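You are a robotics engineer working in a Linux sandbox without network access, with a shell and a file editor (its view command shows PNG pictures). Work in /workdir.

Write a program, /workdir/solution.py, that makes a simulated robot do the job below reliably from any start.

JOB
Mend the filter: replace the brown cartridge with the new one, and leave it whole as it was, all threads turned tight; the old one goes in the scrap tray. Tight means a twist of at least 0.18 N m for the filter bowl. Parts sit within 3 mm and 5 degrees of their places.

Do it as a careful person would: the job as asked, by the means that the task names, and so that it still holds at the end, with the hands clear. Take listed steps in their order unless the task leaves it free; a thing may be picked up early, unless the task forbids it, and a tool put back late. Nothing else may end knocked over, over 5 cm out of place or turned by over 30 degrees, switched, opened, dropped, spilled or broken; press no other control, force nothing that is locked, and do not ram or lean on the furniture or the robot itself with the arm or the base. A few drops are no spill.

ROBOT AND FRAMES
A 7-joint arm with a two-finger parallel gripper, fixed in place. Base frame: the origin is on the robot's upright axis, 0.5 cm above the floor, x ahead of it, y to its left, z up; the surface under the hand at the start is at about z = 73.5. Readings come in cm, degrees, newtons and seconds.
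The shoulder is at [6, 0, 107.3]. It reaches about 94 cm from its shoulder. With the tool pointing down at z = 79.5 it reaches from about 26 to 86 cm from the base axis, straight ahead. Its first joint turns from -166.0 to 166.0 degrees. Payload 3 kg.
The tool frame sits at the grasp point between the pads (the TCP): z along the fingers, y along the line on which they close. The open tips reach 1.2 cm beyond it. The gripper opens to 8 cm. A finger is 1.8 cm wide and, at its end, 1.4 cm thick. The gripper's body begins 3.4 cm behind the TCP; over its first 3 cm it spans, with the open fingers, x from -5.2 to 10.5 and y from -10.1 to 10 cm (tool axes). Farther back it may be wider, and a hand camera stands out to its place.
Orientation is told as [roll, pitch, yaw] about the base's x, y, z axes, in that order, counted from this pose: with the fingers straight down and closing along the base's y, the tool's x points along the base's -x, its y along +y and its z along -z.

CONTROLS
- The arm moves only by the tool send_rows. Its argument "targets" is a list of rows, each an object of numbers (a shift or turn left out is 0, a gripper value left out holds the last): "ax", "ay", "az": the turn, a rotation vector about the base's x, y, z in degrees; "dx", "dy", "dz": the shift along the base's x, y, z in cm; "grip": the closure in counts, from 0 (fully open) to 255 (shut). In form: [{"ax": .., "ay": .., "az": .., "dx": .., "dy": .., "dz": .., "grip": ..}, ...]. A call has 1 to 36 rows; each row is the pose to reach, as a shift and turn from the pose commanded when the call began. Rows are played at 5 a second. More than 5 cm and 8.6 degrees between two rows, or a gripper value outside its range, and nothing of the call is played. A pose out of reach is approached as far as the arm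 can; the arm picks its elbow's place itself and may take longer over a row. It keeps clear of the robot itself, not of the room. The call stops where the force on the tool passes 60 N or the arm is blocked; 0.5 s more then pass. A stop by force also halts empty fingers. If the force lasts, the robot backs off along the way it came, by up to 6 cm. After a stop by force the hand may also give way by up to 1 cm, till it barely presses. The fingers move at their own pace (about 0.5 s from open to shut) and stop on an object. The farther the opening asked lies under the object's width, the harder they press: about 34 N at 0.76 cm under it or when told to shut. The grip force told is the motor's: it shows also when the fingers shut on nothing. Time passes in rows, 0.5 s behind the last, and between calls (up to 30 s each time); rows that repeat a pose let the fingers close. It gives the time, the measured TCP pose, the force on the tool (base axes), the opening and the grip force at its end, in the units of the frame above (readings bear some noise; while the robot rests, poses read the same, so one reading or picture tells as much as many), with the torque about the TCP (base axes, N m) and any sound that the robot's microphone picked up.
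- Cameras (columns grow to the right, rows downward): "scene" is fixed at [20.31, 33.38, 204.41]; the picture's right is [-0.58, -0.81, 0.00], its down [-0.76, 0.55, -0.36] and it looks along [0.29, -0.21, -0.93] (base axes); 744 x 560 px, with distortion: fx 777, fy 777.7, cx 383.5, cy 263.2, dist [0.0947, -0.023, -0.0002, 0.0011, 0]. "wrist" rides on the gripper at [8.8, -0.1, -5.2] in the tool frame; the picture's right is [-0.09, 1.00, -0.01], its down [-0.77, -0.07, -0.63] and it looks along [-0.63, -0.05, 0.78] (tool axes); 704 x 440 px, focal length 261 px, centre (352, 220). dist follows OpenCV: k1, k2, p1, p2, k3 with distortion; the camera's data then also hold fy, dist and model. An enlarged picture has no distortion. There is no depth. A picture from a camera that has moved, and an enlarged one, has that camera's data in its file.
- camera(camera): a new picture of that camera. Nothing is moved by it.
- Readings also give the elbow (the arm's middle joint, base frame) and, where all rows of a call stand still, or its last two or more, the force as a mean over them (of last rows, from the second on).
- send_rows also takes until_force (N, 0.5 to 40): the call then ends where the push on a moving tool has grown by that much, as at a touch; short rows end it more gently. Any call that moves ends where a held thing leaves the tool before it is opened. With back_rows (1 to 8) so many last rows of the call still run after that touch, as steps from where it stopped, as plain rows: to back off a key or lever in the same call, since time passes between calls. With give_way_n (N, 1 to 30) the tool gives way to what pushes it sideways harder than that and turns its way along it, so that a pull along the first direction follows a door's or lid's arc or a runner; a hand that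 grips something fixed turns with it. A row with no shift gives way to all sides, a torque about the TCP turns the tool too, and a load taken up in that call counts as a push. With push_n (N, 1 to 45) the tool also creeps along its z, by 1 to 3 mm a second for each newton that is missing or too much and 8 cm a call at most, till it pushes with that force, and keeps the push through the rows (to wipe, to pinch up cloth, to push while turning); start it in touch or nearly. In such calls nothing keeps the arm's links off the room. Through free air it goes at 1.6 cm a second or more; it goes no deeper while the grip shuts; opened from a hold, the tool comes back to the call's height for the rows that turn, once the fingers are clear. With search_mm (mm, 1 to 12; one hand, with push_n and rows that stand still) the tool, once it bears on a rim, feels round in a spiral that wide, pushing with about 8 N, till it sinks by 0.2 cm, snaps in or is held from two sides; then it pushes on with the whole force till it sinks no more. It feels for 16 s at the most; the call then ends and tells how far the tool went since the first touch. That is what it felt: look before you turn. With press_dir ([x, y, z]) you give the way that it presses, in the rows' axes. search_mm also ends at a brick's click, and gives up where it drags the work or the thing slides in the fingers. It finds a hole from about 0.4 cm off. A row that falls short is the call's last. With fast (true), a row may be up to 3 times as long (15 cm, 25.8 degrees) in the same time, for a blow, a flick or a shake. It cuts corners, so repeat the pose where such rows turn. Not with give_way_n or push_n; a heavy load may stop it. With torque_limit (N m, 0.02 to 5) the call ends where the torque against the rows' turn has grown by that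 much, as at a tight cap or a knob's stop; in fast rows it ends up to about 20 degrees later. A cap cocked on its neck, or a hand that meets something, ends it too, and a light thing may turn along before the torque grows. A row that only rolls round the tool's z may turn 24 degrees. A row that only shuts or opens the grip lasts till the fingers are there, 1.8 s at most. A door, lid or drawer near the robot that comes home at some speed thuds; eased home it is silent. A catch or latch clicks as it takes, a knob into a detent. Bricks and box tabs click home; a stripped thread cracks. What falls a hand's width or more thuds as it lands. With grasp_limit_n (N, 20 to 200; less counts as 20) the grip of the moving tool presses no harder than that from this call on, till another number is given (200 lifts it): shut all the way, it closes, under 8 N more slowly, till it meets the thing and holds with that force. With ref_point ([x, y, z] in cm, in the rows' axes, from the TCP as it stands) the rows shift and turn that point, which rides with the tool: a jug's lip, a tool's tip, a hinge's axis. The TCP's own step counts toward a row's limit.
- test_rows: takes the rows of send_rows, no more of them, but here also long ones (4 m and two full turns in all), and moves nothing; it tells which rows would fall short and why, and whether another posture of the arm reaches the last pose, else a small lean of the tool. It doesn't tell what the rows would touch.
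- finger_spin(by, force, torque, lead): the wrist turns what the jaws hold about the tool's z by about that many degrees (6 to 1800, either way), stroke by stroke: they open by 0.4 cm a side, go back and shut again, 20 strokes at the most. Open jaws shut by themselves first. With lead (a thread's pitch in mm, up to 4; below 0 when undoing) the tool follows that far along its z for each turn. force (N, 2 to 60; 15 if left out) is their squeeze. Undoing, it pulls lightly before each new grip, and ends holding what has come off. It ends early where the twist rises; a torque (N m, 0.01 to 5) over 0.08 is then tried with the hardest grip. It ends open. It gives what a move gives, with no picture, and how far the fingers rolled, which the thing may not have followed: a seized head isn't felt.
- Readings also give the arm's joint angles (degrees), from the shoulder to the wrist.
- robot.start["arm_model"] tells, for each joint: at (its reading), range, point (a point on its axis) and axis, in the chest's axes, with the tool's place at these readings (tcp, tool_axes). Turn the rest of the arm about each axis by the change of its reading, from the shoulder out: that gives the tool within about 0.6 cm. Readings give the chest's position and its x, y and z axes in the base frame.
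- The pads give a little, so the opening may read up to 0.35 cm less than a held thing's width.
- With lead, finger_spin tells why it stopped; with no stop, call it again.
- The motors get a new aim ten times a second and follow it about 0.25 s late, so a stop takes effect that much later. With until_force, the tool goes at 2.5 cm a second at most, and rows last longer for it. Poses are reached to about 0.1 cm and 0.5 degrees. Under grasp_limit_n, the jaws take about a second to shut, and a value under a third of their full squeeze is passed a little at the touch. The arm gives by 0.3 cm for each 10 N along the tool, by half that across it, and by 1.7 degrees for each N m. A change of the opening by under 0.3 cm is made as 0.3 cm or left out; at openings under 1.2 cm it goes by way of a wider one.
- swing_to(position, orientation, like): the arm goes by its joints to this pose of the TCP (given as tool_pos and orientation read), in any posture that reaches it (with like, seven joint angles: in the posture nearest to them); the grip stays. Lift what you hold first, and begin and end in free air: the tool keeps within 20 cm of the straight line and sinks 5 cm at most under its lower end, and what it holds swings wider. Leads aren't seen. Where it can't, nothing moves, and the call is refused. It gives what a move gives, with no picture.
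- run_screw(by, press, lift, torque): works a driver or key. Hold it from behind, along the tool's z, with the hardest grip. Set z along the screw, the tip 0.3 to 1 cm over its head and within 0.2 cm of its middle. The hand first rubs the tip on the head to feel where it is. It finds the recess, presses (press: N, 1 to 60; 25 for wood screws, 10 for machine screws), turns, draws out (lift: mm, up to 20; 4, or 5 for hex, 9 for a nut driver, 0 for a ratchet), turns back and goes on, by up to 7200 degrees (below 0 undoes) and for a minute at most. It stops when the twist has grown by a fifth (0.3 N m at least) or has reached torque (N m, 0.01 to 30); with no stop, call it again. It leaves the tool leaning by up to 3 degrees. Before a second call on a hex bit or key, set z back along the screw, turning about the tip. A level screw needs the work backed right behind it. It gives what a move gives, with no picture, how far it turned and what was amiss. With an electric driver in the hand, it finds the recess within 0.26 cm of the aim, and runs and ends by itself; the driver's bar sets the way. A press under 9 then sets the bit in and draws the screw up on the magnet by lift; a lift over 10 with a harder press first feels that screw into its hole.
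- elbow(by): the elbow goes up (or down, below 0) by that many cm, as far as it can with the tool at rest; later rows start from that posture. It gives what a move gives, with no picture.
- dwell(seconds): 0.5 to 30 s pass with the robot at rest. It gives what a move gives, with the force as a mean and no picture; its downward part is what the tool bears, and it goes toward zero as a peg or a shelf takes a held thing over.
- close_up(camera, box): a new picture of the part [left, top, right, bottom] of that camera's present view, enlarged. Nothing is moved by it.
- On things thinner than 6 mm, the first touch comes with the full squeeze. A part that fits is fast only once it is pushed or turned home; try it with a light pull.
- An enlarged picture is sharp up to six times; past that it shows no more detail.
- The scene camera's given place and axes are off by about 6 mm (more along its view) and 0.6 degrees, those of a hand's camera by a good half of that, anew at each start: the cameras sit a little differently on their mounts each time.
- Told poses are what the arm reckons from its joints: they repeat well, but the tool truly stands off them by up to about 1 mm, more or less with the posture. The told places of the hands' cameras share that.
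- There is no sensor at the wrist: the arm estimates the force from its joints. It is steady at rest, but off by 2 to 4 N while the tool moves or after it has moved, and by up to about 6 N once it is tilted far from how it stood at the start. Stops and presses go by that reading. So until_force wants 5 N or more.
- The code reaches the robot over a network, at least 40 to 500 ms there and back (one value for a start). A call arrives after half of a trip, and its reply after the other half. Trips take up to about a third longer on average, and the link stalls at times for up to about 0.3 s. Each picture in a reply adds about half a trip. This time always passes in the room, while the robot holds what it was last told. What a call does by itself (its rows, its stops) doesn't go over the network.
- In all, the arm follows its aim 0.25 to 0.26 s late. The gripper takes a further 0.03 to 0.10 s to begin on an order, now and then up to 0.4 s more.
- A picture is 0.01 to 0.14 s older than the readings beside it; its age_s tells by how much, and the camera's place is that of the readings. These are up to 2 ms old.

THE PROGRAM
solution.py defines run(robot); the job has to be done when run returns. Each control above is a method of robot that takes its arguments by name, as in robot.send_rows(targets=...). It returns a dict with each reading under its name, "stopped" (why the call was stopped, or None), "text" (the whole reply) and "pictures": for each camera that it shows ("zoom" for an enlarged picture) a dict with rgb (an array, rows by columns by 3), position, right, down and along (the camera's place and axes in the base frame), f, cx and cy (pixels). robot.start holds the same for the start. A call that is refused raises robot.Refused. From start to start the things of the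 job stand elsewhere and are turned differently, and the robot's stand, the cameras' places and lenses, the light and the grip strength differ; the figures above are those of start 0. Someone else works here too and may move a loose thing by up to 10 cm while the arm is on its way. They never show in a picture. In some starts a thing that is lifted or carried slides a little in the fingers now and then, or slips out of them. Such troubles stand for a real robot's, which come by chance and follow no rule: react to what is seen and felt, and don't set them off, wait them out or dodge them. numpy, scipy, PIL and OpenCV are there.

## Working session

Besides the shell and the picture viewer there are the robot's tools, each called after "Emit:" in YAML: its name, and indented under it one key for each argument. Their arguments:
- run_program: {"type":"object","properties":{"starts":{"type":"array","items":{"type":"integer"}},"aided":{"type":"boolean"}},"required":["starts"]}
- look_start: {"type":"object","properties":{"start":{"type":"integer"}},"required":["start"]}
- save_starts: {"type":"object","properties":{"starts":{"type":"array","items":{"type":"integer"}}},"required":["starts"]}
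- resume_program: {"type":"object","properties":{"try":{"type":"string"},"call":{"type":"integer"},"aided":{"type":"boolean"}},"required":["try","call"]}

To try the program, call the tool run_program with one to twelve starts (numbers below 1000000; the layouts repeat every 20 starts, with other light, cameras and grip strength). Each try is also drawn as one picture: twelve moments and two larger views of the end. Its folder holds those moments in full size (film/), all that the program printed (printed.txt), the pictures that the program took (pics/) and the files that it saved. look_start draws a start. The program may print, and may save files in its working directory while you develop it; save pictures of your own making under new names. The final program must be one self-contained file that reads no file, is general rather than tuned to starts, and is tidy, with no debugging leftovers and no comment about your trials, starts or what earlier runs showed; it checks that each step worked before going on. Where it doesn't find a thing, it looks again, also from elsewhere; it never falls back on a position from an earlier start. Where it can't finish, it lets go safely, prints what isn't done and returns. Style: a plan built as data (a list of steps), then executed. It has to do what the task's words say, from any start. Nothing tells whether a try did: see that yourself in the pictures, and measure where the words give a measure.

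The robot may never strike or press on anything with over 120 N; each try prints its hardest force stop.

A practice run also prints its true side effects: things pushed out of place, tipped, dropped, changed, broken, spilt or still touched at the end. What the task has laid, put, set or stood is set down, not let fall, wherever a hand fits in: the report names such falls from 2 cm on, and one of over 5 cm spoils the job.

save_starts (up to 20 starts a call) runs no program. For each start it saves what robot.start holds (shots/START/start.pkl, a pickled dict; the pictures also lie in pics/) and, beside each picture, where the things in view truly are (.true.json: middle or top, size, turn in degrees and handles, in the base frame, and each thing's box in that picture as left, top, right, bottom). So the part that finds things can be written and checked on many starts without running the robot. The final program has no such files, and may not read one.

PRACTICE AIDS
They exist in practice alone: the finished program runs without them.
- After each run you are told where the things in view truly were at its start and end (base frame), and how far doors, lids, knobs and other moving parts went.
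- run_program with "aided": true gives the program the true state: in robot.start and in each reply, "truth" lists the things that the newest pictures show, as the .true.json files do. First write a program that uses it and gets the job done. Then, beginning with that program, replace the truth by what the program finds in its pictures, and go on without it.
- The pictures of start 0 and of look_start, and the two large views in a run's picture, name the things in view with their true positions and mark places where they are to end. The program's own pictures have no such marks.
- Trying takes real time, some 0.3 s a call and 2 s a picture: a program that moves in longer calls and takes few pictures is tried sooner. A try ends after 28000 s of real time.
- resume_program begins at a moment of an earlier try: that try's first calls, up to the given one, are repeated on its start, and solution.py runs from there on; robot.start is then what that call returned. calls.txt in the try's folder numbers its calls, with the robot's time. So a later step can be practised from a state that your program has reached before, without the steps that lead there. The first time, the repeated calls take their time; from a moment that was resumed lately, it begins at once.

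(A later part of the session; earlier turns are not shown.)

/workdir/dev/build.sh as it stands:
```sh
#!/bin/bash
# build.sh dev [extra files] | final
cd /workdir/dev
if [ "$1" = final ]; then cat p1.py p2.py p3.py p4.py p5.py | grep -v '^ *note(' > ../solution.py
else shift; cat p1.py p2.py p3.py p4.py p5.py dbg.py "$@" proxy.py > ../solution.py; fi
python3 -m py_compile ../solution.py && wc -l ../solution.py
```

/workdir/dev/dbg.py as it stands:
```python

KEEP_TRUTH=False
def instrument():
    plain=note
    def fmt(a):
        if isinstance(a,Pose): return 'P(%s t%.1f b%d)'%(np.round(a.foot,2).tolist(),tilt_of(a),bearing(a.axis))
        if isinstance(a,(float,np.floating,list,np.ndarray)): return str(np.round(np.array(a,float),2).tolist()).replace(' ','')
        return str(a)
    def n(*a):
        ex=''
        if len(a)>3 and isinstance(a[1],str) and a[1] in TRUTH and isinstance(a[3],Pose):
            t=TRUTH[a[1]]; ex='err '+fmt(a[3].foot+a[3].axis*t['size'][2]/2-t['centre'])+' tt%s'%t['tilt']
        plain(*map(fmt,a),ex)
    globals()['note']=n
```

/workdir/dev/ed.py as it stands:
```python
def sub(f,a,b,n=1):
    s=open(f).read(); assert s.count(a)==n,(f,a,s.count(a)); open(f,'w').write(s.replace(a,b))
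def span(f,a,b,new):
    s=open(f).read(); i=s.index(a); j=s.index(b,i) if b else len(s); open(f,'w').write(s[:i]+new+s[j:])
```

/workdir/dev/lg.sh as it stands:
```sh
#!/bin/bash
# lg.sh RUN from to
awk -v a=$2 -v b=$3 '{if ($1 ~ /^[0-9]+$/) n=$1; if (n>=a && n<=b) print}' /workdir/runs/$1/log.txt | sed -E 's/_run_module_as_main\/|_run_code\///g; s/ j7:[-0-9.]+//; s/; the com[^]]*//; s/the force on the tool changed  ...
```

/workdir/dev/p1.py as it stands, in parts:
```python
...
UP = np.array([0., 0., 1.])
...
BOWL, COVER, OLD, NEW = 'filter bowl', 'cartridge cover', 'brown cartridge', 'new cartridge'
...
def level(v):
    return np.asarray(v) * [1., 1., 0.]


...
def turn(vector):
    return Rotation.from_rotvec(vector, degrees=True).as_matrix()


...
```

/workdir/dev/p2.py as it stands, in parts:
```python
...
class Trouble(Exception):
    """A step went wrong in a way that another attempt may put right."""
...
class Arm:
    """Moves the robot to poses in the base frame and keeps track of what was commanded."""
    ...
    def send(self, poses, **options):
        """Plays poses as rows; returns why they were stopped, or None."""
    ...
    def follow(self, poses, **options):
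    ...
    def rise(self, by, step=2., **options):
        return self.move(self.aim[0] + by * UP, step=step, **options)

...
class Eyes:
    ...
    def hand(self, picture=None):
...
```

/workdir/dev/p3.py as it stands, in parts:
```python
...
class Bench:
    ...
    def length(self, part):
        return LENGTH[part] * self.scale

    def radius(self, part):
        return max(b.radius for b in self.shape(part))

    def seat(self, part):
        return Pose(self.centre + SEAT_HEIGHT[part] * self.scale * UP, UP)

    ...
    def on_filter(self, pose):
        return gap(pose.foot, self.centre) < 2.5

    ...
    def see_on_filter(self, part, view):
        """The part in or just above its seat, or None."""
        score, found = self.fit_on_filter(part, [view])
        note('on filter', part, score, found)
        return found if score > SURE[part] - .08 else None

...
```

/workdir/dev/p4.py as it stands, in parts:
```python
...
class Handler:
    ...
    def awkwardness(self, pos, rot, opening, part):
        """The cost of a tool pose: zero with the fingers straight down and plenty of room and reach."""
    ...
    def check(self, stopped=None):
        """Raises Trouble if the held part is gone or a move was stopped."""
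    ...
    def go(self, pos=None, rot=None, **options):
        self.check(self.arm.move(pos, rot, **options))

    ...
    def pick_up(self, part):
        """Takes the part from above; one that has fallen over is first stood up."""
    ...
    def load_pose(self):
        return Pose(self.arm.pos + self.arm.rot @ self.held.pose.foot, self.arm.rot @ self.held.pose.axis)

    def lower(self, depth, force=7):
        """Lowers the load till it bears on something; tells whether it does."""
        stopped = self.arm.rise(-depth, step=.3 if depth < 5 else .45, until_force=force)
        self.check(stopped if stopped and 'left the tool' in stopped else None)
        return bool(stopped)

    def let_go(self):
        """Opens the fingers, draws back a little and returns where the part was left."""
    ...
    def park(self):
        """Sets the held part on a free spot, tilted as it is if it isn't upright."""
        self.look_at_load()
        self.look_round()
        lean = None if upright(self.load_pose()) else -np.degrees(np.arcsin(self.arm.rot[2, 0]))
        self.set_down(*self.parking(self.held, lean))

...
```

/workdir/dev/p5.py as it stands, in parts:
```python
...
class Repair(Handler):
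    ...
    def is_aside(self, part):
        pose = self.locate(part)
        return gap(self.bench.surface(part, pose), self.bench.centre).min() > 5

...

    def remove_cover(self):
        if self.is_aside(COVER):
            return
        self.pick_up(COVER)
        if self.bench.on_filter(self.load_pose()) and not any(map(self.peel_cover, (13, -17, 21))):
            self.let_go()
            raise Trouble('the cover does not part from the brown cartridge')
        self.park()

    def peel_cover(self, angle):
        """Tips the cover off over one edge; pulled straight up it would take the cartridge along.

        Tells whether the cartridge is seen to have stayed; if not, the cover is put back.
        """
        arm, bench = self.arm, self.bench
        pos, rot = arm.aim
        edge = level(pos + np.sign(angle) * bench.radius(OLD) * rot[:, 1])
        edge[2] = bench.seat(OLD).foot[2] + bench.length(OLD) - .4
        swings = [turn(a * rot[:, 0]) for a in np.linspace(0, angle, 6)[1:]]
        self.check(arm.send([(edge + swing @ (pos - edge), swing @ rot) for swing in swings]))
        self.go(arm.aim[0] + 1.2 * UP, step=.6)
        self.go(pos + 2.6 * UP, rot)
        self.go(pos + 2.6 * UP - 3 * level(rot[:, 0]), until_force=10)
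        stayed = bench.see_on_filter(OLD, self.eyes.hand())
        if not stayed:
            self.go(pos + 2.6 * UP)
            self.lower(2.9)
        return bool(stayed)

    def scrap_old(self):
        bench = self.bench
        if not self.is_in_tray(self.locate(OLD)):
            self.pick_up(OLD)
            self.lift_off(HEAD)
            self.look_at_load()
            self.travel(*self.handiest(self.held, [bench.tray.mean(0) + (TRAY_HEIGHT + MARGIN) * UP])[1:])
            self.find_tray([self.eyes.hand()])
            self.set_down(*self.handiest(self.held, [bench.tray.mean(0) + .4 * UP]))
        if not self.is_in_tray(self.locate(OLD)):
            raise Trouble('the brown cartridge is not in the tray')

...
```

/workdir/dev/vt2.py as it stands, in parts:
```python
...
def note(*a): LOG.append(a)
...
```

```bash
cd /workdir && for d in runs/01[67]_* runs/02[12]_*; do echo -n "${d#runs/} "; grep -m2 "peel_cover " $d/log.txt | sed -E 's/^.*\] \[([-0-9.]+),[^]]*\] (F[^ ]*) Tz[^ ]* w[^ ]* (g[^ ]*)[^|]*\|/ r\1 \2 \3/; s/ y-?[0-9]+//g; s/\[[-0-9.]+,[-0-9.]+,([0-9.]+)\] t/ \1 t/g' | tr '\n' ' ' | cut -c1-150; echo; done | grep -v '^$'; dev/lg.sh 022_start32 105 260 | grep "peel_cover  n=5\|on filter O" | cut -c1-200 | tail -8
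```

```text
016_start0 
016_start1 
016_start2 
016_start3 
017_start10 
017_start11 
017_start12 
017_start13 
017_start14 
017_start15 
017_start4 
017_start5 
017_start6 
017_start7 
017_start8 
017_start9 
021_start20  r-12.8 F[-0.4,-1.9,-0.1] g27.1 C 85.0 t13 O 80.7 t0  r-12.7 F[-2.5,-2.5,-0.7] g26.7 C 86.2 t13 O 80.7 t0 
021_start21  r-13.2 F[-3.0,0.6,-0.9] g27.8 C 86.6 t12 O 82.1 t0  r-13.1 F[-2.2,2.3,-1.6] g27.2 C 87.8 t12 
021_start22  r-13.1 F[0.3,1.0,-1.6] g27.1 C 86.3 t13 O 81.9 t0  r-13.1 F[0.4,0.2,-1.3] g27.6 C 87.4 t13 
021_start23  r-13.0 F[-1.6,-2.1,0.6] g26.0 C 87.1 t13 O 82.2 t0  r-12.9 F[-1.7,-1.1,-0.1] g26.2 C 88.2 t13 
021_start24  r-12.8 F[0.0,-1.1,-0.4] g26.3 C 86.4 t13 O 81.7 t0  r-12.8 F[-0.4,-0.7,-1.3] g26.5 C 87.5 t13 
021_start25  r-12.9 F[-0.2,-0.2,0.4] g31.6 C 85.8 t13 O 81.1 t0  r-12.8 F[-1.0,1.0,-2.2] g31.7 C 86.9 t13 
021_start26  r-13.0 F[0.0,0.2,-0.2] g25.9 C 85.2 t13 O 80.8 t0  r-13.1 F[-0.1,0.9,1.0] g25.3 C 86.3 t13 
021_start27  r-12.8 F[1.5,-1.6,1.2] g29.0 C 86.3 t13 O 81.9 t0  r-12.9 F[1.5,0.2,-0.1] g28.8 C 87.4 t13 
021_start28  r-12.8 F[-1.7,1.6,2.6] g28.4 C 86.4 t13 O 81.6 t0  r-12.7 F[-0.9,1.6,3.0] g28.2 C 87.6 t13 
021_start29  r-13.3 F[0.3,1.2,0.6] g25.1 C 86.0 t13 O 81.5 t0  r-13.3 F[-0.7,0.7,0.2] g24.9 C 87.1 t13 
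021_start30  r-13.0 F[0.2,-0.2,-1.8] g29.2 C 86.0 t13  r-13.0 F[0.1,0.0,-1.7] g29.4 C 87.1 t13 
021_start31  r-13.0 F[2.1,-1.4,-2.0] g27.5 C 86.8 t13 O 81.8 t0  r-12.9 F[1.9,0.0,-1.4] g28.7 C 88.0 t13 
022_start16  r-12.8 F[-0.7,0.3,1.0] g30.2 C 85.9 t11  r-12.8 F[-0.9,0.6,-1.0] g29.7 C 86.6 t13 
022_start17  r-12.1 F[-4.3,3.7,-2.6] g29.2 C 87.1 t9 O 82.5 t4  r-12.9 F[-0.4,0.3,-1.3] g28.8 C 88.4 t10 O 82.3 t0 
022_start18  r-12.7 F[-0.1,-2.2,0.3] g26.9 C 85.7 t13 O 81.3 t0  r-13.1 F[2.1,-1.0,-1.7] g26.2 C 86.8 t13 
022_start19  r-12.9 F[1.3,-0.8,-0.8] g29.6 C 86.2 t12 O 81.8 t0  r-12.8 F[2.0,-0.6,-0.6] g29.8 C 87.4 t12 
022_start32  r-12.2 F[-4.5,2.6,-2.9] g27.6 C 86.0 t8 O 81.6 t5  r-12.4 F[-3.3,3.2,-4.3] g26.8 C 87.2 t9 O 82.7 t3 
022_start33  r-12.3 F[0.9,5.6,-7.3] g30.1 C 86.6 t9 O 82.2 t4  r-12.8 F[-0.5,5.1,-5.9] g30.4 C 87.8 t9 O 83.4 t3 
022_start34  r-13.1 F[0.3,-1.1,-2.0] g28.0 C 84.6 t13 O 80.3 t0  r-12.9 F[-1.6,0.2,-0.8] g27.4 C 85.8 t13 
022_start35  r-13.0 F[-1.5,-0.3,-0.8] g25.2 C 85.8 t11 O 81.1 t0  r-12.9 F[-1.2,-1.3,-2.1] g25.3 C 87.0 t11 
022_start36  r-13.3 F[0.7,0.9,-0.3] g26.3 C 85.9 t13 O 81.3 t0  r-13.2 F[0.8,1.2,-0.2] g26.0 C 87.1 t13 
022_start37  r-13.0 F[1.1,-1.0,0.1] g27.7 C 87.2 t13 O 82.3 t0  r-13.0 F[1.1,0.0,1.7] g27.7 C 88.4 t13 
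022_start38  r-13.2 F[0.2,1.9,-0.7] g26.5 C 85.7 t13 O 81.3 t0  r-13.1 F[-1.1,2.8,0.0] g27.2 C 86.8 t13 
022_start39  r-12.4 F[1.5,1.5,-0.7] g26.8 C 86.1 t8 O 81.9 t3  r-13.1 F[-1.3,0.5,-0.1] g25.6 C 87.3 t11 O 81.8 t0 
# on filter O 0.05 P([54.53, 54.41, 77.55] t0.0 b0) err [-2.47,-1.69,-2.1] tt5
209 remove_cover/peel_cover  n=5 t302.5 [53.47,55.35,90.01] [-21.2,0.1,47.8] F[-1.5,0.5,-0.7] Tz-0.1 w1.29 g25.1 | C[54.1,54.9,88.2] t22 y-56 O[55.3,53.7,84.3] t22 y-57
# on filter O 0.02 P([54.58, 54.47, 79.91] t0.0 b0) err [-2.32,-1.63,-2.14] tt1
233 remove_cover/peel_cover  n=5 t334.4 [54.03,54.95,87.52] [-12.7,0.1,48.4] F[-3.4,2.7,-2.1] Tz-0.2 w1.33 g30.6 | C[54.3,54.7,86.1] t9 y-54 O[54.5,54.4,81.7] t4 y-55
# on filter O 0.07 P([54.52, 54.32, 77.95] t0.0 b0) err [-1.78,-2.48,-1.8] tt7
240 remove_cover/peel_cover  n=5 t344.2 [55.13,53.96,87.68] [16.9,0.0,48.2] F[-1.2,1.3,0.0] Tz-0.16 w1.33 g29.6 | C[54.9,54.2,86.2] t15 y-57 O[54.6,54.3,81.4] t0 y-56
# on filter O 0.76 P([54.6, 54.3, 77.48] t0.0 b0) err [-0.1,-0.0,-0.07] tt0
# on filter O 0.71 P([54.63, 54.34, 77.47] t0.0 b0) err [-0.07,0.04,-0.08] tt0
```

```bash
cd /workdir && cat dev/proxy.py; sed -n '78,83p' runs/022_start33/calls.txt | cut -c1-160; sed -n '79,83p' runs/022_start32/calls.txt | cut -c1-160; grep "^# fit" runs/022_start3[23]/log.txt | cut -c1-200
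```

```text
# ---- development wrapper: logs every call and picture ----
_plain_run = run
def run(robot):
    import pickle, traceback, builtins
    log=open('log.txt','w'); shots=[]; T={}; state={'last':robot.start,'n':0}
    short={'new cartridge':'N','brown cartridge':'O','cartridge cover':'C','filter bowl':'B','scrap tray':'T','leaflet':'L'}
    def truth(r):
        out=[]
        for t in r.get('truth') or []:
            if 'centre' not in t or t['name'] not in short: continue
            o=T.get(t['name'])
            if o is None or np.abs(np.subtract(o['centre'],t['centre'])).max()>0.05 or o['tilt']!=t['tilt'] or abs(o['yaw']-t['yaw'])>0.5:
                out.append('%s%s t%s y%d'%(short[t['name']],t['centre'],t['tilt'],t['yaw']))
            T[t['name']]=t
        return ' '.join(out).replace(', ',',')
    def keep(r):
        for c,p in (r.get('pictures') or {}).items():
            p=dict(p); p['rgb']=cv2.imencode('.png',p['rgb'],[cv2.IMWRITE_PNG_COMPRESSION,1])[1]; l=state['last']
            shots.append(dict(n=state['n'],cam=c,pic=p,p=np.array(l['tool_pos']),o=l['orientation'],w=l['gripper_width'],T=dict(T),tag=state.get('tag')))
    class Proxy:
        start={k:v for k,v in robot.start.items() if k!='truth' or KEEP_TRUTH}; Refused=robot.Refused
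        def __getattr__(s,name):
            def call(**kw):
                r=getattr(robot,name)(**kw); state['n']+=1
                st=[f.name for f in traceback.extract_stack() if f.name not in ('send','follow','move','go','attempt','run','<module>')]; state['tag']='/'.join(st[-4:])
                a={k:(np.round(v,1).tolist() if k=='ref_point' else v) for k,v in kw.items() if k not in('targets','box')}
                if 'targets' in kw: a['n']=len(kw['targets'])
                line='%d %s %s %s'%(state['n'],'/'.join(st[-4:-1]),name if name!='send_rows' else '',' '.join('%s=%s'%(k[:5],v) for k,v in a.items()))
                if 'tool_pos' in r:
                    state['last']=r
                    ex=[l[:80] for l in r['text'].split('\n') if not l.startswith(('time_s','tool_pos','orient','ft_force','torque:','gripper_w','grip_force','joint angles','elbow','chest','joints allow','mean force','stops so far'))]
                    line+=(' t%s %s %s F%s Tz%s w%s g%s j7:%s'%(r['time_s'],r['tool_pos'],r['orientation'],r['ft_force'],r['torque'][2],r['gripper_width'],r['grip_force'],r['joint angles'][6])).replace(', ',',')+(' '+str(ex) if ex else '')
                print(line,'|',truth(r),file=log,flush=True); keep(r)
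                return r if KEEP_TRUTH else {k:v for k,v in r.items() if k!='truth'}
            return call
    globals()['note']=lambda *a: print('#',*a,file=log,flush=True)
    globals()['TRUTH']=T
    print(truth(robot.start),file=log); keep(robot.start)
    if 'instrument' in globals(): instrument()
    try: _plain_run(Proxy())
    finally: pickle.dump(shots,open('all.pkl','wb'))
78 154.0 s camera
79 156.7 s send_rows
80 158.5 s send_rows
81 160.1 s send_rows
82 161.4 s send_rows
83 163.5 s send_rows
79 128.2 s camera
80 130.4 s send_rows
81 132.0 s send_rows
82 133.2 s send_rows
83 134.2 s send_rows
runs/022_start32/log.txt:# fit [0.6,0.62] [54.9,54.23,73.26] 1.11 [0.1,-0.06,-0.11,0.33,-0.17,-0.03] 
runs/022_start32/log.txt:# fit [0.59,0.62,0.65,0.53,0.66] [54.61,54.28,73.3] 1.1 [0.04,0.19,0.02,0.19,-0.18,-0.04] 
runs/022_start32/log.txt:# fit [0.59,0.62,0.65,0.53,0.66] [54.61,54.28,73.41] 1.1 [0.03,0.19,-0.09,0.19,-0.19,-0.04] 
runs/022_start33/log.txt:# fit [0.62,0.6] [63.57,-12.68,74.42] 1.08 [0.09,0.01,-0.02,-0.21,0.07,-0.06] 
runs/022_start33/log.txt:# fit [0.61,0.6,0.63,0.54,0.6] [63.8,-12.54,74.28] 1.09 [-0.05,0.21,-0.06,-0.28,0.1,-0.01] 
runs/022_start33/log.txt:# fit [0.61,0.6,0.63,0.54,0.6] [63.8,-12.54,74.24] 1.09 [-0.04,0.21,-0.03,-0.28,0.1,-0.02] 
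```

```bash
cd /workdir/dev && cat > x1.py <<'E'

KEEP_TRUTH=True
def run(robot):
    arm=Arm(robot)
    pos,rot=arm.aim; s=1.095
    def swing_to(a,drop=.4,r=1.8*s):
        edge=pos+np.sign(a)*r*rot[:,1]; edge[2]=pos[2]-.15-(12.3-10.7)*s-drop
        sw=turn(a*rot[:,0]); return edge+sw@(pos-edge), sw@rot
    for a in range(4,33,4):
        arm.send([swing_to(a-2),swing_to(a)])
    arm.rise(1.2,step=.6)
E
./build.sh dev x1.py
```

```text
1530 ../solution.py
```

Emit:
resume_program:
  try: "022_start33"
  call: 79
  aided: true

```text
start 33: the program ran to its end; ended at 169 s after 9 calls; force stops 0; side effects: fl cover is still touched; picture: runs/023_start33/film.png
truly, at the start (base frame, cm): new cartridge middle [53.9, -40.4, 78.0], turned 35.0 degrees; cartridge cover middle [63.8, -12.6, 86.3], turned -87.0 degrees; filter bowl middle [63.8, -12.6, 84.2], turned -87.0 degrees; brown cartridge middle [63.8, -12.6, 82.1], turned -87.0 degrees; scrap tray top [63.3, 9.7, 74.6], turned -74.0 degrees
truly, at the end (base frame, cm): new cartridge middle [53.9, -40.4, 78.0], turned 35.0 degrees; cartridge cover middle [64.0, -11.7, 88.4], turned -85.0 degrees; brown cartridge middle [63.8, -12.6, 82.1], turned -87.0 degrees; scrap tray top [63.3, 9.7, 74.6], turned -74.0 degrees; scrap tray middle [63.3, 9.7, 75.9], turned -74.0 degrees; leaflet middle [87.4, 1.4, 86.7], turned -90.0 degrees
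```

Emit:
resume_program:
  try: "022_start32"
  call: 80
  aided: true

```text
start 32: the program ran to its end; ended at 140 s after 9 calls; force stops 0; side effects: fl cover is still touched; picture: runs/024_start32/film.png
truly, at the start (base frame, cm): new cartridge middle [69.9, 39.2, 77.2], turned -1.0 degrees; cartridge cover middle [54.7, 54.2, 85.7], turned -42.0 degrees; filter bowl middle [54.7, 54.2, 83.5], turned -42.0 degrees; brown cartridge middle [54.7, 54.2, 81.4], turned -42.0 degrees; scrap tray top [36.3, 71.2, 73.8], turned -48.0 degrees; scrap tray middle [36.3, 71.2, 75.1], turned -48.0 degrees
truly, at the end (base frame, cm): new cartridge middle [69.9, 39.2, 77.2], turned -1.0 degrees; cartridge cover middle [54.0, 54.9, 87.7], turned -42.0 degrees; filter bowl middle [49.8, 39.4, 79.3], turned -165.0 degrees; brown cartridge middle [54.7, 54.3, 81.4], turned -43.0 degrees; leaflet middle [65.9, 77.9, 86.0], turned -48.0 degrees; scrap tray middle [36.3, 71.2, 75.1], turned -48.0 degrees
```

```bash
cd /workdir && for d in $(ls -dt runs/* | head -2); do echo $d; dev/lg.sh ${d#runs/} 0 20; done
```

```text
runs/024_start32
N[69.9,39.2,77.2] t0 y-1 C[54.6,54.3,85.7] t0 y-42 B[49.8,39.4,79.3] t0 y-165 O[54.6,54.3,81.4] t0 y-42 L[65.9,77.9,86.0] t0 y-48 T[36.3,71.2,75.1] t0 y-48
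1 _run_code  n=2 t131.4 [54.38,54.42,87.17] [-3.4,-0.1,48.1] F[-2.6,0.9,-1.9] Tz-0.1 w1.33 g26.3 | C[54.5,54.4,85.8] t2 y-42 O[54.6,54.3,81.4] t2 y-42
2 _run_code  n=2 t132.4 [54.15,54.6,87.25] [-7.2,0.0,48.2] F[-3.3,3.0,-3.3] Tz-0.11 w1.36 g26.2 | C[54.3,54.5,85.8] t4 y-42 O[54.6,54.3,81.5] t4 y-42
3 _run_code  n=2 t133.4 [54.03,54.69,87.44] [-11.3,-0.1,48.1] F[-3.2,3.0,-3.4] Tz-0.11 w1.36 g27.3 | C[54.3,54.6,86.0] t8 y-42 O[54.6,54.3,81.6] t4 y-42
4 _run_code  n=2 t134.4 [53.93,54.8,87.62] [-15.8,-0.2,48.1] F[-1.2,1.4,-1.5] Tz-0.16 w1.33 g26.6 | C[54.3,54.6,86.2] t14 y-42 O[54.7,54.3,81.4] t0 y-43
5 _run_code  n=2 t135.3 [53.85,54.96,87.66] [-19.7,0.0,48.0] F[-0.1,0.1,-0.8] Tz-0.08 w1.33 g26.9 | C[54.3,54.7,86.3] t18 y-42
6 _run_code  n=2 t136.3 [53.65,55.07,87.68] [-23.8,-0.2,48.0] F[-0.9,0.2,-0.8] Tz-0.1 w1.33 g26.6 | C[54.2,54.7,86.3] t22 y-42
7 _run_code  n=2 t137.3 [53.53,55.23,87.82] [-28.0,-0.3,48.0] F[-0.4,0.3,-0.9] Tz-0.29 w1.33 g27.0 | C[54.1,54.8,86.5] t26 y-42
8 _run_code  n=2 t138.3 [53.35,55.4,87.84] [-31.9,-0.3,48.0] F[-0.5,0.2,-0.3] Tz-0.24 w1.33 g27.0 | C[54.0,54.9,86.6] t30 y-42
9 rise  n=3 t139.5 [53.37,55.32,88.99] [-31.9,-0.3,48.0] F[-0.2,-0.3,-1.0] Tz-0.32 w1.33 g26.7 | C[54.0,54.9,87.7] t30 y-42
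runs/023_start33
N[53.9,-40.4,78.0] t0 y35 C[63.8,-12.6,86.3] t0 y-87 B[48.8,-10.1,80.1] t0 y154 O[63.8,-12.6,82.1] t0 y-87 T[63.3,9.7,75.9] t0 y-74 L[87.4,1.4,86.7] t0 y-90
1 _run_code  n=2 t157.9 [63.84,-12.23,87.8] [-3.7,-0.1,-11.9] F[-0.1,4.5,-0.7] Tz-0.03 w1.29 g28.8 | C[63.8,-12.3,86.4] t3 y-87 O[63.8,-12.5,82.1] t2 y-87
2 _run_code  n=2 t159.2 [63.88,-11.98,87.9] [-7.3,0.1,-12.1] F[0.9,6.6,-2.6] Tz-0.17 w1.29 g29.2 | C[63.9,-12.1,86.5] t4 y-87 O[63.8,-12.4,82.2] t4 y-87
3 _run_code  n=2 t160.5 [63.89,-11.78,87.99] [-11.4,-0.1,-11.9] F[-0.5,6.7,-3.9] Tz-0.12 w1.29 g30.1 | C[63.9,-12.0,86.6] t8 y-87
4 _run_code  n=2 t162.0 [63.92,-11.8,88.2] [-16.3,-0.2,-12.0] F[-1.8,-2.1,-2.8] Tz-0.01 w1.29 g29.7 | C[63.9,-12.2,86.8] t13 y-86 O[63.8,-12.6,82.1] t0 y-87
5 _run_code  n=2 t163.2 [64.05,-11.64,88.35] [-20.0,-0.1,-12.0] F[-0.4,2.1,-1.2] Tz-0.07 w1.29 g30.4 | C[64.0,-12.1,87.0] t17 y-86
6 _run_code  n=2 t164.5 [64.02,-11.45,88.32] [-24.1,-0.3,-12.1] F[-0.4,0.4,-1.4] Tz-0.03 w1.29 g29.6 | C[63.9,-12.0,87.0] t21 y-86
7 _run_code  n=2 t165.8 [64.08,-11.24,88.35] [-27.9,-0.2,-12.0] F[0.4,0.2,-4.2] Tz-0.1 w1.29 g29.9 | C[64.0,-11.9,87.1] t25 y-85
8 _run_code  n=2 t167.0 [64.06,-11.11,88.45] [-31.8,0.0,-12.1] F[0.3,0.4,-3.4] Tz-0.14 w1.29 g29.9 | C[63.9,-11.8,87.2] t29 y-85
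9 rise  n=3 t168.5 [64.11,-11.0,89.64] [-31.8,-0.1,-12.1] F[-0.8,-0.1,-5.3] Tz-0.11 w1.29 g29.3 | C[64.0,-11.7,88.4] t29 y-85
```

```bash
cd /workdir/dev && cat > /tmp/e.py <<'E'
from ed import *
span('p5.py','    def remove_cover(self):','    def scrap_old','''    def remove_cover(self):
        if self.is_aside(COVER):
            return
        self.pick_up(COVER)
        if self.bench.on_filter(self.load_pose()):
            self.peel_cover()
        self.park()

    def tipping(self, angle):
        """The cost and the tool poses of tipping the gripped cover over one edge of the cartridge."""
        bench, (pos, rot) = self.bench, self.arm.aim
        edge = level(pos + np.sign(angle) * bench.radius(OLD) * rot[:, 1])
        edge[2] = bench.seat(OLD).foot[2] + bench.length(OLD) - .4
        swings = [turn(a * rot[:, 0]) for a in np.linspace(0, angle, 13)]
        path = [(edge + swing @ (pos - edge), swing @ rot) for swing in swings]
        return self.awkwardness(*path[-1], self.arm.opening, COVER) - 2 * abs(angle), path

    def peel_cover(self):
        """Tips the cover off, as a straight pull would take the cartridge along, and sees that this has stayed."""
        arm = self.arm
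        _, path = min(map(self.tipping, (26, -26, 19, -19)), key=first)
        note('tipping', [self.tipping(a)[0] for a in (26, -26, 19, -19)])
        (_, straight), (tipped, _) = path[0], path[-1]
        self.check(arm.send(path))
        self.go(tipped + 2.2 * UP, step=.6)
        self.go(tipped + 2.2 * UP - 3 * level(straight[:, 0]), until_force=10)
        if not self.bench.see_on_filter(OLD, self.eyes.hand()):
            self.go(tipped + 2.2 * UP)
            self.lower(2.2)
            arm.send(path[::-1], until_force=15)
            self.let_go()
            raise Trouble('the cover does not part from the brown cartridge')
        self.go(rot=straight)

''')
sub('p4.py','''        """Lowers the load till it bears on something; tells whether it does."""
        stopped = self.arm.rise(-depth, step=.3 if depth < 5 else .45, until_force=force)
''','''        """Lowers the load, slowly at the end, till it bears on something; tells whether it does."""
        pos, rot = self.arm.aim
        left = np.r_[np.arange(0, min(depth, 2.5), .17), np.arange(2.5, depth, .4)]
        stopped = self.arm.follow([(pos - (depth - z) * UP, rot) for z in left[::-1]], until_force=force)
''')
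E
PYTHONPATH=. python3 /tmp/e.py && ./build.sh dev
```

```text
1526 ../solution.py
```

Emit:
run_program:
  starts: [32,33,34,40,41,42,43,44,45,46,47,48]
  aided: true

```text
start 32: the program ran to its end; ended at 376 s after 239 calls; force stops 0; side effects: none; picture: runs/025_start32/film.png
truly, at the start (base frame, cm): new cartridge middle [69.9, 39.2, 77.2], turned -1.0 degrees; cartridge cover middle [54.7, 54.2, 85.7], turned -42.0 degrees; filter bowl middle [54.7, 54.2, 83.5], turned -42.0 degrees; brown cartridge middle [54.7, 54.2, 81.4], turned -42.0 degrees; scrap tray top [36.3, 71.2, 73.8], turned -48.0 degrees; scrap tray middle [36.3, 71.2, 75.1], turned -48.0 degrees
truly, at the end (base frame, cm): new cartridge middle [54.7, 54.3, 81.4], turned 16.0 degrees; cartridge cover middle [54.7, 54.3, 85.7], turned -42.0 degrees; filter bowl middle [54.7, 54.2, 83.5], turned -96.0 degrees; brown cartridge middle [36.3, 71.6, 77.6], turned -23.0 degrees; scrap tray top [36.3, 71.2, 73.8], turned -48.0 degrees; scrap tray middle [36.3, 71.2, 75.1], turned -48.0 degrees
The filter is mended.

start 33: the program ran to its end; ended at 442 s after 228 calls; force stops 0; side effects: none; picture: runs/025_start33/film.png
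truly, at the start (base frame, cm): new cartridge middle [53.9, -40.4, 78.0], turned 35.0 degrees; cartridge cover middle [63.8, -12.6, 86.3], turned -87.0 degrees; filter bowl middle [63.8, -12.6, 84.2], turned -87.0 degrees; brown cartridge middle [63.8, -12.6, 82.1], turned -87.0 degrees; scrap tray top [63.3, 9.7, 74.6], turned -74.0 degrees
truly, at the end (base frame, cm): new cartridge middle [63.7, -12.5, 82.1], turned 33.0 degrees; cartridge cover middle [63.8, -12.5, 86.3], turned -88.0 degrees; filter bowl middle [63.8, -12.6, 84.2], turned -102.0 degrees; brown cartridge middle [63.5, 9.6, 78.4], turned -35.0 degrees; scrap tray top [63.3, 9.7, 74.6], turned -74.0 degrees; scrap tray middle [63.3, 9.7, 75.9], turned -74.0 degrees
The filter is mended.

start 34: the program ran to its end; ended at 496 s after 245 calls; force stops 0; side effects: none; picture: runs/025_start34/film.png
truly, at the start (base frame, cm): new cartridge middle [64.7, 14.8, 76.6], turned -9.0 degrees; cartridge cover middle [72.1, 28.0, 84.3], turned -53.0 degrees; filter bowl middle [72.1, 28.0, 82.3], turned -53.0 degrees; brown cartridge middle [72.1, 28.0, 80.3], turned -53.0 degrees; scrap tray top [56.6, 47.1, 73.5], turned -69.0 degrees
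truly, at the end (base frame, cm): new cartridge middle [72.1, 28.0, 80.3], turned 35.0 degrees; cartridge cover middle [72.1, 28.0, 84.3], turned -53.0 degrees; filter bowl middle [72.1, 28.0, 82.3], turned -52.0 degrees; brown cartridge middle [57.0, 47.6, 77.0], turned -22.0 degrees; scrap tray top [56.6, 47.1, 73.5], turned -69.0 degrees; scrap tray middle [56.6, 47.1, 74.9], turned -69.0 degrees; leaflet middle [95.4, 31.9, 86.7], turned -44.0 degrees
The filter is mended.

start 40: the program ran to its end; ended at 407 s after 250 calls; force stops 0; side effects: none; picture: runs/025_start40/film.png
truly, at the start (base frame, cm): new cartridge middle [70.5, -9.7, 77.0], turned -154.0 degrees; cartridge cover middle [64.8, 6.4, 84.6], turned -77.0 degrees; filter bowl middle [64.8, 6.4, 82.6], turned -77.0 degrees; brown cartridge middle [64.8, 6.4, 80.7], turned -77.0 degrees; scrap tray top [57.8, 31.0, 73.9], turned -89.0 degrees; scrap tray middle [57.8, 31.0, 75.2], turned -89.0 degrees
truly, at the end (base frame, cm): new cartridge middle [64.8, 6.3, 80.7], turned -109.0 degrees; cartridge cover middle [64.8, 6.3, 84.6], turned -74.0 degrees; filter bowl middle [64.8, 6.4, 82.6], turned -161.0 degrees; brown cartridge middle [58.1, 31.4, 77.4], turned -86.0 degrees; scrap tray top [57.8, 31.0, 73.9], turned -89.0 degrees; scrap tray middle [57.8, 31.0, 75.2], turned -89.0 degrees
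The filter is mended.

start 41: the program ran to its end; ended at 566 s after 346 calls; force stops 0; side effects: fl scrap was pushed out of place; picture: runs/025_start41/film.png
truly, at the start (base frame, cm): new cartridge middle [49.5, -44.3, 78.1], turned -69.0 degrees; cartridge cover middle [58.4, -24.1, 86.2], turned -104.0 degrees; filter bowl middle [58.4, -24.1, 84.2], turned -104.0 degrees; brown cartridge middle [58.4, -24.1, 82.1], turned -104.0 degrees; scrap tray top [61.7, 0.4, 74.8], turned -117.0 degrees; scrap tray middle [61.7, 0.4, 76.2], turned -117.0 degrees
truly, at the end (base frame, cm): new cartridge middle [49.5, -44.3, 78.1], turned -69.0 degrees; cartridge cover middle [38.2, -37.1, 75.6], turned -142.0 degrees; filter bowl middle [50.9, -11.5, 80.1], turned -60.0 degrees; brown cartridge middle [41.0, -33.1, 76.2], turned 83.0 degrees; scrap tray top [37.0, -6.8, 74.8], turned -126.0 degrees; scrap tray middle [37.0, -6.8, 76.2], turned -126.0 degrees; leaflet middle [82.0, -39.9, 87.4], turned -108.0 degrees
Trying to unscrew the bowl and stand it aside: the filter bowl slipped out of the fingers.
Trying to put the brown cartridge in the scrap tray: the brown cartridge slipped out of the fingers.
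Trying to put the brown cartridge in the scrap tray: the brown cartridge slipped out of the fingers.
Trying to put the brown cartridge in the scrap tray: the scrap tray is nowhere to be seen.
Trying to put the brown cartridge in the scrap tray: the scrap tray is nowhere to be seen.
Trying to put the brown cartridge in the scrap tray: the brown cartridge slipped out of the fingers.
Trying to put the brown cartridge in the scrap tray: the brown cartridge slipped out of the fingers.
Not done: put the brown cartridge in the scrap tray; put the new cartridge in; put the cover back on; put the bowl back on; screw the bowl tight; see that the brown cartridge is still in the tray; move the hand clear.

start 42: the program ran to its end; ended at 400 s after 248 calls; force stops 3, the hardest at 90 N; side effects: none; picture: runs/025_start42/film.png
truly, at the start (base frame, cm): new cartridge middle [67.5, 19.5, 78.2], turned -11.0 degrees; cartridge cover middle [60.3, 43.8, 85.8], turned -50.0 degrees; filter bowl middle [60.3, 43.8, 83.9], turned -50.0 degrees; brown cartridge middle [60.3, 43.8, 81.9], turned -50.0 degrees; scrap tray top [43.0, 61.1, 75.1], turned -59.0 degrees
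truly, at the end (base frame, cm): new cartridge middle [69.5, 30.0, 78.2], turned 28.0 degrees; cartridge cover middle [69.4, 30.0, 82.1], turned -57.0 degrees; filter bowl middle [47.8, 36.4, 80.1], turned 19.0 degrees; brown cartridge middle [43.0, 61.5, 78.6], turned -49.0 degrees; scrap tray top [43.0, 61.1, 75.1], turned -59.0 degrees; leaflet middle [77.5, 59.2, 87.0], turned -51.0 degrees; scrap tray middle [43.0, 61.1, 76.5], turned -59.0 degrees
Trying to put the cover back on: the cartridge cover does not go onto its seat.
Trying to put the cover back on: the cartridge cover is not where it was.
Trying to put the cover back on: the fingers missed the cartridge cover.
Trying to put the cover back on: the fingers missed the cartridge cover.
Trying to put the cover back on: the fingers missed the cartridge cover.
Trying to put the cover back on: the cartridge cover is not where it was.
Not done: put the cover back on; put the bowl back on; screw the bowl tight; see that the brown cartridge is still in the tray; move the hand clear.

start 43: the program ran to its end; ended at 406 s after 243 calls; force stops 0; side effects: none; picture: runs/025_start43/film.png
truly, at the start (base frame, cm): new cartridge middle [82.5, 7.2, 77.9], turned -119.0 degrees; cartridge cover middle [74.5, 24.0, 86.7], turned -55.0 degrees; filter bowl middle [74.5, 24.0, 84.4], turned -55.0 degrees; brown cartridge middle [74.5, 24.0, 82.2], turned -55.0 degrees; scrap tray top [62.8, 42.9, 74.3], turned -39.0 degrees
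truly, at the end (base frame, cm): new cartridge middle [74.5, 24.0, 82.2], turned -75.0 degrees; cartridge cover middle [74.4, 24.0, 86.7], turned -55.0 degrees; filter bowl middle [74.5, 24.0, 84.4], turned -97.0 degrees; brown cartridge middle [63.0, 42.9, 78.3], turned -57.0 degrees; scrap tray top [62.8, 42.9, 74.3], turned -39.0 degrees; scrap tray middle [62.8, 42.9, 75.6], turned -39.0 degrees; leaflet middle [94.3, 33.4, 87.1], turned -59.0 degrees
The filter is mended.

start 44: the program ran to its end; ended at 443 s after 257 calls; force stops 0; side effects: none; picture: runs/025_start44/film.png
truly, at the start (base frame, cm): new cartridge middle [74.0, 31.4, 77.7], turned 158.0 degrees; cartridge cover middle [62.8, 30.8, 86.0], turned -58.0 degrees; filter bowl middle [62.8, 30.8, 83.8], turned -58.0 degrees; brown cartridge middle [62.8, 30.8, 81.7], turned -58.0 degrees; scrap tray top [51.8, 51.1, 74.3], turned -56.0 degrees
truly, at the end (base frame, cm): new cartridge middle [62.8, 30.8, 81.7], turned 177.0 degrees; cartridge cover middle [62.9, 30.8, 86.0], turned -57.0 degrees; filter bowl middle [62.8, 30.8, 83.8], turned 12.0 degrees; brown cartridge middle [52.0, 51.5, 78.1], turned -33.0 degrees; scrap tray top [51.8, 51.1, 74.3], turned -56.0 degrees; scrap tray middle [51.8, 51.1, 75.7], turned -56.0 degrees
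Trying to put the new cartridge in: the hand has no room or reach to take the new cartridge.
The filter is mended.

start 45: the program ran to its end; ended at 412 s after 243 calls; force stops 0; side effects: none; picture: runs/025_start45/film.png
truly, at the start (base frame, cm): new cartridge middle [78.7, 23.2, 77.1], turned -103.0 degrees; cartridge cover middle [60.6, 36.7, 85.3], turned -41.0 degrees; filter bowl middle [60.6, 36.7, 83.2], turned -41.0 degrees; brown cartridge middle [60.6, 36.7, 81.1], turned -41.0 degrees; scrap tray top [40.0, 53.1, 73.8], turned -27.0 degrees
truly, at the end (base frame, cm): new cartridge middle [60.6, 36.7, 81.1], turned -56.0 degrees; cartridge cover middle [60.6, 36.8, 85.3], turned -41.0 degrees; filter bowl middle [60.6, 36.7, 83.2], turned -55.0 degrees; brown cartridge middle [40.2, 53.3, 77.5], turned -48.0 degrees; scrap tray top [40.0, 53.1, 73.8], turned -27.0 degrees; scrap tray middle [40.0, 53.1, 75.2], turned -27.0 degrees
The filter is mended.

start 46: the program ran to its end; ended at 462 s after 245 calls; force stops 0; side effects: none; picture: runs/025_start46/film.png
truly, at the start (base frame, cm): new cartridge middle [77.7, 6.2, 77.1], turned 1.0 degrees; cartridge cover middle [75.7, 27.3, 84.7], turned -54.0 degrees; filter bowl middle [75.7, 27.3, 82.8], turned -54.0 degrees; brown cartridge middle [75.7, 27.3, 80.8], turned -54.0 degrees; scrap tray top [60.6, 45.0, 74.1], turned -55.0 degrees
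truly, at the end (base frame, cm): new cartridge middle [75.7, 27.3, 80.8], turned -13.0 degrees; cartridge cover middle [75.7, 27.3, 84.7], turned -54.0 degrees; filter bowl middle [75.7, 27.3, 82.8], turned -86.0 degrees; brown cartridge middle [60.8, 45.2, 77.5], turned -16.0 degrees; scrap tray top [60.7, 45.0, 74.1], turned -55.0 degrees; scrap tray middle [60.7, 45.0, 75.4], turned -55.0 degrees
The filter is mended.

start 47: the program ran to its end; ended at 375 s after 239 calls; force stops 0; side effects: none; picture: runs/025_start47/film.png
truly, at the start (base frame, cm): new cartridge middle [74.3, -1.3, 78.1], turned -101.0 degrees; cartridge cover middle [62.6, -3.6, 85.9], turned -90.0 degrees; filter bowl middle [62.6, -3.6, 83.9], turned -90.0 degrees; brown cartridge middle [62.6, -3.6, 81.9], turned -90.0 degrees; scrap tray top [63.4, 21.7, 74.9], turned -109.0 degrees; scrap tray middle [63.4, 21.7, 76.3], turned -109.0 degrees
truly, at the end (base frame, cm): new cartridge middle [62.6, -3.6, 81.9], turned -134.0 degrees; cartridge cover middle [62.6, -3.6, 85.9], turned -84.0 degrees; filter bowl middle [62.6, -3.6, 83.9], turned -18.0 degrees; brown cartridge middle [63.9, 22.0, 78.5], turned -111.0 degrees; scrap tray top [63.4, 21.7, 74.9], turned -109.0 degrees; scrap tray middle [63.4, 21.7, 76.3], turned -109.0 degrees
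The filter is mended.

start 48: the program ran to its end; ended at 442 s after 231 calls; force stops 0; side effects: none; picture: runs/025_start48/film.png
truly, at the start (base frame, cm): new cartridge middle [78.6, 26.2, 77.5], turned -41.0 degrees; cartridge cover middle [66.5, 39.4, 86.0], turned -46.0 degrees; filter bowl middle [66.5, 39.4, 83.8], turned -46.0 degrees; brown cartridge middle [66.5, 39.4, 81.6], turned -46.0 degrees; scrap tray top [49.1, 55.9, 74.0], turned -47.0 degrees
truly, at the end (base frame, cm): new cartridge middle [66.5, 39.4, 81.6], turned -27.0 degrees; cartridge cover middle [66.5, 39.4, 86.0], turned -46.0 degrees; filter bowl middle [66.5, 39.4, 83.8], turned 25.0 degrees; brown cartridge middle [49.2, 56.2, 77.9], turned -12.0 degrees; scrap tray top [49.1, 55.9, 74.0], turned -47.0 degrees; scrap tray middle [49.1, 55.9, 75.3], turned -47.0 degrees
Trying to take the cover off and stand it aside: the cartridge cover slipped out of the fingers.
Trying to put the cover back on: the cartridge cover is not where it was.
The filter is mended.
```

```bash
cd /workdir && grep -n "install" runs/025_start42/log.txt | head -1 | cut -c1-40; dev/lg.sh 025_start42 112 165 | sed 's/install\///; s/ Tz[-0-9.]*//' | cut -c1-200
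```

```text
165:130 install/pick_up/grasp  n=1 t216.
112 pick_up/grasp/grip  grasp=30 n=1 t189.8 [60.32,43.76,83.94] [-0.1,0.1,58.9] F[0.8,0.5,-0.2] w3.54 g25.4 | O[60.3,43.8,81.9] t0 y-49
113 scrap_old/lift_off/rise  until=20 grasp=30 n=3 t191.5 [60.41,43.78,86.69] [-0.1,0.1,58.9] F[0.0,-0.8,-0.3] w3.54 g25.5 | O[60.4,43.8,84.7] t0 y-49
114 scrap_old/look_at_load/hand wrist | 
# load O 0.72 P([60.42, 43.88, 81.17] t0.1 b148) err [0.02,0.08,-0.03] tt0
115 scrap_old/travel  n=12 t195.0 [42.93,60.97,85.29] [-0.1,0.1,58.9] F[0.2,-0.5,1.4] w3.54 g25.2 | O[42.9,61.0,83.2] t0 y-49
116 scrap_old/hand wrist | 
117 scrap_old/set_down/travel  n=3 t196.7 [42.98,61.37,82.65] [-0.1,0.1,58.9] F[0.9,-0.2,-1.2] w3.54 g25.1 | O[43.0,61.4,80.6] t0 y-49
118 set_down/look_at_load/hand wrist | 
# load O 0.57 P([43.06, 61.52, 77.12] t0.1 b148) err [0.06,0.12,0.02] tt0
119 scrap_old/set_down  n=1 t198.0 [42.98,61.37,82.67] [-0.1,0.1,58.9] F[1.0,-0.2,-1.2] w3.54 g24.7 | 
120 scrap_old/set_down/lower  until=6 n=17 t201.7 [43.0,61.5,80.62] [-0.1,0.1,58.9] F[-0.6,-0.2,0.0] w3.54 g25.0 ['stopped in row 15: touch; the co'] | O[43.0,61.5,78.6] t0 y-49
121 set_down/let_go/grip  grasp=30 n=2 t203.4 [43.06,61.38,80.63] [-0.1,0.1,58.9] F[1.4,0.4,0.0] w4.35 g0.1 | 
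122 set_down/let_go/rise  n=1 t204.3 [43.03,61.39,80.85] [-0.1,0.1,58.9] F[0.7,0.6,0.1] w4.35 g0.1 | 
123 set_down/let_go/grip  grasp=30 n=3 t205.6 [43.03,61.41,80.87] [-0.1,0.1,58.9] F[0.8,0.6,0.1] w7.02 g0.0 | 
124 scrap_old/set_down/let_go  n=1 t206.5 [43.02,61.34,82.22] [-0.1,0.1,58.9] F[0.8,0.6,0.8] w7.02 g0.0 | 
125 scrap_old/set_down/hand wrist | 
# near O 0.58 P([43.03, 61.59, 75.09] t0.0 b0) err [0.03,0.09,-0.01] tt0
126 scrap_old/set_down  n=2 t208.0 [43.0,61.39,85.35] [-0.1,0.0,58.9] F[1.1,-0.5,-0.7] w7.02 g0.0 | 
127 pick_up/grasp/grip  grasp=30 n=1 t209.2 [43.0,61.39,85.32] [-0.1,0.1,58.9] F[0.9,-0.4,-0.1] w7.02 g0.0 | 
128 pick_up/grasp/travel  n=26 t215.1 [67.42,19.39,84.3] [0.0,0.0,17.8] F[1.4,-0.9,-0.3] w7.02 g0.0 | 
129 grasp/see_again/hand wrist | 
# near N 0.83 P([67.45, 19.54, 74.78] t0.0 b0) err [-0.05,0.04,0.08] tt0
130 pick_up/grasp  n=1 t216.3 [67.45,19.42,84.31] [0.0,0.0,17.7] F[-0.1,-1.1,-0.8] w7.02 g0.1 | 
131 pick_up/grasp  until=8 n=4 t218.6 [67.44,19.41,80.33] [0.0,0.0,17.7] F[1.1,0.4,0.5] w7.02 g0.1 | 
132 grasp/see_again/hand wrist | 
# near N 0.76 P([67.41, 19.49, 74.78] t0.0 b0) err [-0.09,-0.01,0.08] tt0
133 pick_up/grasp/grip  grasp=30 n=1 t221.5 [67.45,19.41,80.35] [0.0,-0.1,17.7] F[1.2,0.3,0.4] w3.63 g24.8 | N[67.5,19.4,78.2] t0 y-11
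134 fit_load/lift_off/rise  until=20 grasp=30 n=2 t222.8 [67.46,19.38,81.81] [0.0,0.0,17.7] F[0.9,0.9,0.6] w3.63 g25.3 | N[67.5,19.4,79.7] t0 y-11
135 fit_load/look_at_load/hand wrist | 
# load N 0.7 P([67.48, 19.46, 76.23] t0.1 b17) err [-0.02,0.07,0.03] tt0
136 fit_load/travel  n=15 t227.2 [60.29,43.72,86.69] [-0.2,-0.1,69.1] F[0.9,0.4,-0.2] w3.63 g25.2 | N[60.3,43.7,84.6] t0 y40
137 fit_load/look_at_load/hand wrist | 
# load N 0.73 P([60.31, 43.75, 81.11] t0.2 b159) err [0.0,0.05,0.01] tt0
138 fit_load  n=1 t228.4 [60.3,43.7,86.69] [-0.2,-0.1,69.0] F[0.9,0.5,-0.2] w3.63 g25.5 | 
139 fit_load/lower  until=7 n=17 t232.6 [60.35,43.72,84.03] [-0.2,-0.1,69.0] F[1.4,0.7,1.7] w3.63 g25.3 ['stopped in row 17: touch; the co'] | N[60.4,43.7,81.9] t0 y40
140 fit_load/lower  until=12 n=3 t233.9 [60.38,43.77,84.03] [-0.1,-0.1,69.0] F[-0.2,0.6,8.1] w3.63 g24.7 | N[60.4,43.8,81.9] t0 y40
141 fit_load/let_go/grip  grasp=30 n=2 t235.9 [60.37,43.77,84.02] [-0.1,-0.1,69.0] F[2.1,1.3,0.0] w4.41 g0.1 | 
142 fit_load/let_go/rise  n=1 t236.8 [60.26,43.71,83.82] [-0.2,-0.1,69.0] F[-0.3,0.2,0.4] w4.41 g0.1 | 
143 fit_load/let_go/grip  grasp=30 n=3 t238.3 [60.29,43.67,83.84] [-0.2,-0.1,69.0] F[0.7,-1.6,-0.9] w7.11 g0.0 | 
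144 fit_load/let_go  n=1 t239.2 [60.25,43.68,85.26] [-0.2,-0.1,69.0] F[0.0,-0.5,0.2] w7.11 g0.1 | 
145 fit_load  n=2 t240.2 [60.23,43.64,87.68] [-0.1,-0.1,69.0] F[0.5,-1.2,0.2] w7.11 g0.0 | 
146 fit_load/hand wrist | 
# on filter N 0.64 P([60.33, 43.78, 78.47] t0.0 b0) err [-0.07,-0.02,0.07] tt0
147 pick_up/grasp/grip  grasp=30 n=1 t242.2 [60.23,43.67,87.71] [-0.2,-0.1,69.0] F[0.5,-1.5,0.1] w4.71 g0.0 | 
148 pick_up/grasp/travel  n=16 t246.2 [55.13,23.71,81.18] [0.3,0.0,-4.2] F[0.6,0.5,0.8] w4.71 g0.0 | 
149 grasp/see_again/hand wrist | 
# near C 0.81 P([55.25, 23.75, 74.79] t0.0 b0) err [-0.05,0.05,0.04] tt0
150 pick_up/grasp  n=1 t247.4 [55.1,23.69,81.19] [0.3,0.0,-4.2] F[0.6,0.4,1.0] w4.71 g0.0 | 
151 pick_up/grasp  until=8 n=4 t249.7 [55.11,23.68,77.19] [0.3,0.0,-4.2] F[2.9,-0.1,0.4] w4.71 g0.2 | 
152 grasp/see_again/hand wrist | 
# near C 0.71 P([55.26, 23.75, 74.79] t0.0 b0) err [-0.04,0.05,0.04] tt0
153 pick_up/grasp/grip  grasp=30 n=1 t251.9 [55.15,23.67,77.2] [0.3,0.0,-4.2] F[2.6,-0.4,0.5] w1.2 g26.7 | 
154 fit_load/lift_off/rise  until=20 grasp=30 n=2 t253.2 [55.14,23.66,78.65] [0.3,0.0,-4.2] F[1.5,1.2,-0.2] w1.2 g26.5 | C[55.3,23.7,77.3] t0 y-92
155 fit_load/look_at_load/hand wrist | 
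# load C 0.58 P([55.25, 23.72, 76.25] t0.3 b-94) err [-0.05,0.02,0.1] tt0
156 fit_load/travel  n=13 t256.9 [60.09,43.69,88.79] [0.1,0.2,38.6] F[-0.9,-0.8,0.9] w1.17 g26.2 | C[60.2,43.8,87.5] t0 y-46
157 fit_load/look_at_load/hand wrist | 
# load C 0.5 P([60.2, 43.76, 86.29] t0.2 b12) err [0.0,-0.04,-0.06] tt0
158 fit_load  n=1 t258.2 [60.14,43.66,88.91] [0.1,0.2,38.6] F[-0.5,-0.3,0.4] w1.17 g26.8 | C[60.2,43.7,87.6] t0 y-46
159 fit_load/lower  until=7 n=14 t261.0 [60.17,43.69,87.77] [0.1,-0.3,38.6] F[0.5,-0.2,-0.6] w1.17 g26.4 ['stopped in row 11: touch; the co'] | N[60.4,43.8,82.4] t0 y40 C[60.3,43.8,86.5] t1 y-46
160 fit_load  n=1 t261.9 [60.14,43.7,88.88] [0.2,0.2,38.6] F[2.0,-1.0,0.0] w1.17 g26.3 | N[60.3,43.8,83.5] t1 y40 C[60.2,43.8,87.6] t1 y-46
161 fit_load/look_at_load/hand wrist | C[60.3,43.8,87.6] t1 y-46
# load C 0.59 P([60.4, 43.98, 85.94] t7.2 b28) err [0.22,0.25,-0.52] tt1
162 fit_load  n=1 t263.3 [59.71,43.31,89.32] [-1.1,-6.3,39.0] F[1.9,-1.7,0.1] w1.17 g26.4 | N[60.4,43.7,84.0] t6 y40 C[59.9,43.5,88.0] t7 y-45
163 fit_load/lower  until=7 n=14 t265.4 [59.75,43.34,88.94] [-1.1,-6.3,39.0] F[2.0,-0.6,0.7] w1.17 g26.5 ['stopped in row 7: touch] | N[60.5,43.7,83.8] t7 y40 C[60.0,43.5,87.6] t7 y-45
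164 fit_load  n=1 t266.2 [59.7,43.29,89.24] [-1.1,-6.3,39.0] F[0.8,-0.5,0.1] w1.17 g26.4 | N[60.4,43.7,84.1] t7 y40 C[59.9,43.4,87.9] t7 y-45
165 fit_load/look_at_load/hand wrist | C[59.9,43.5,87.9] t7 y-45
# load C 0.54 P([59.92, 43.47, 86.72] t0.6 b40) err [0.03,-0.02,-0.03] tt7
```

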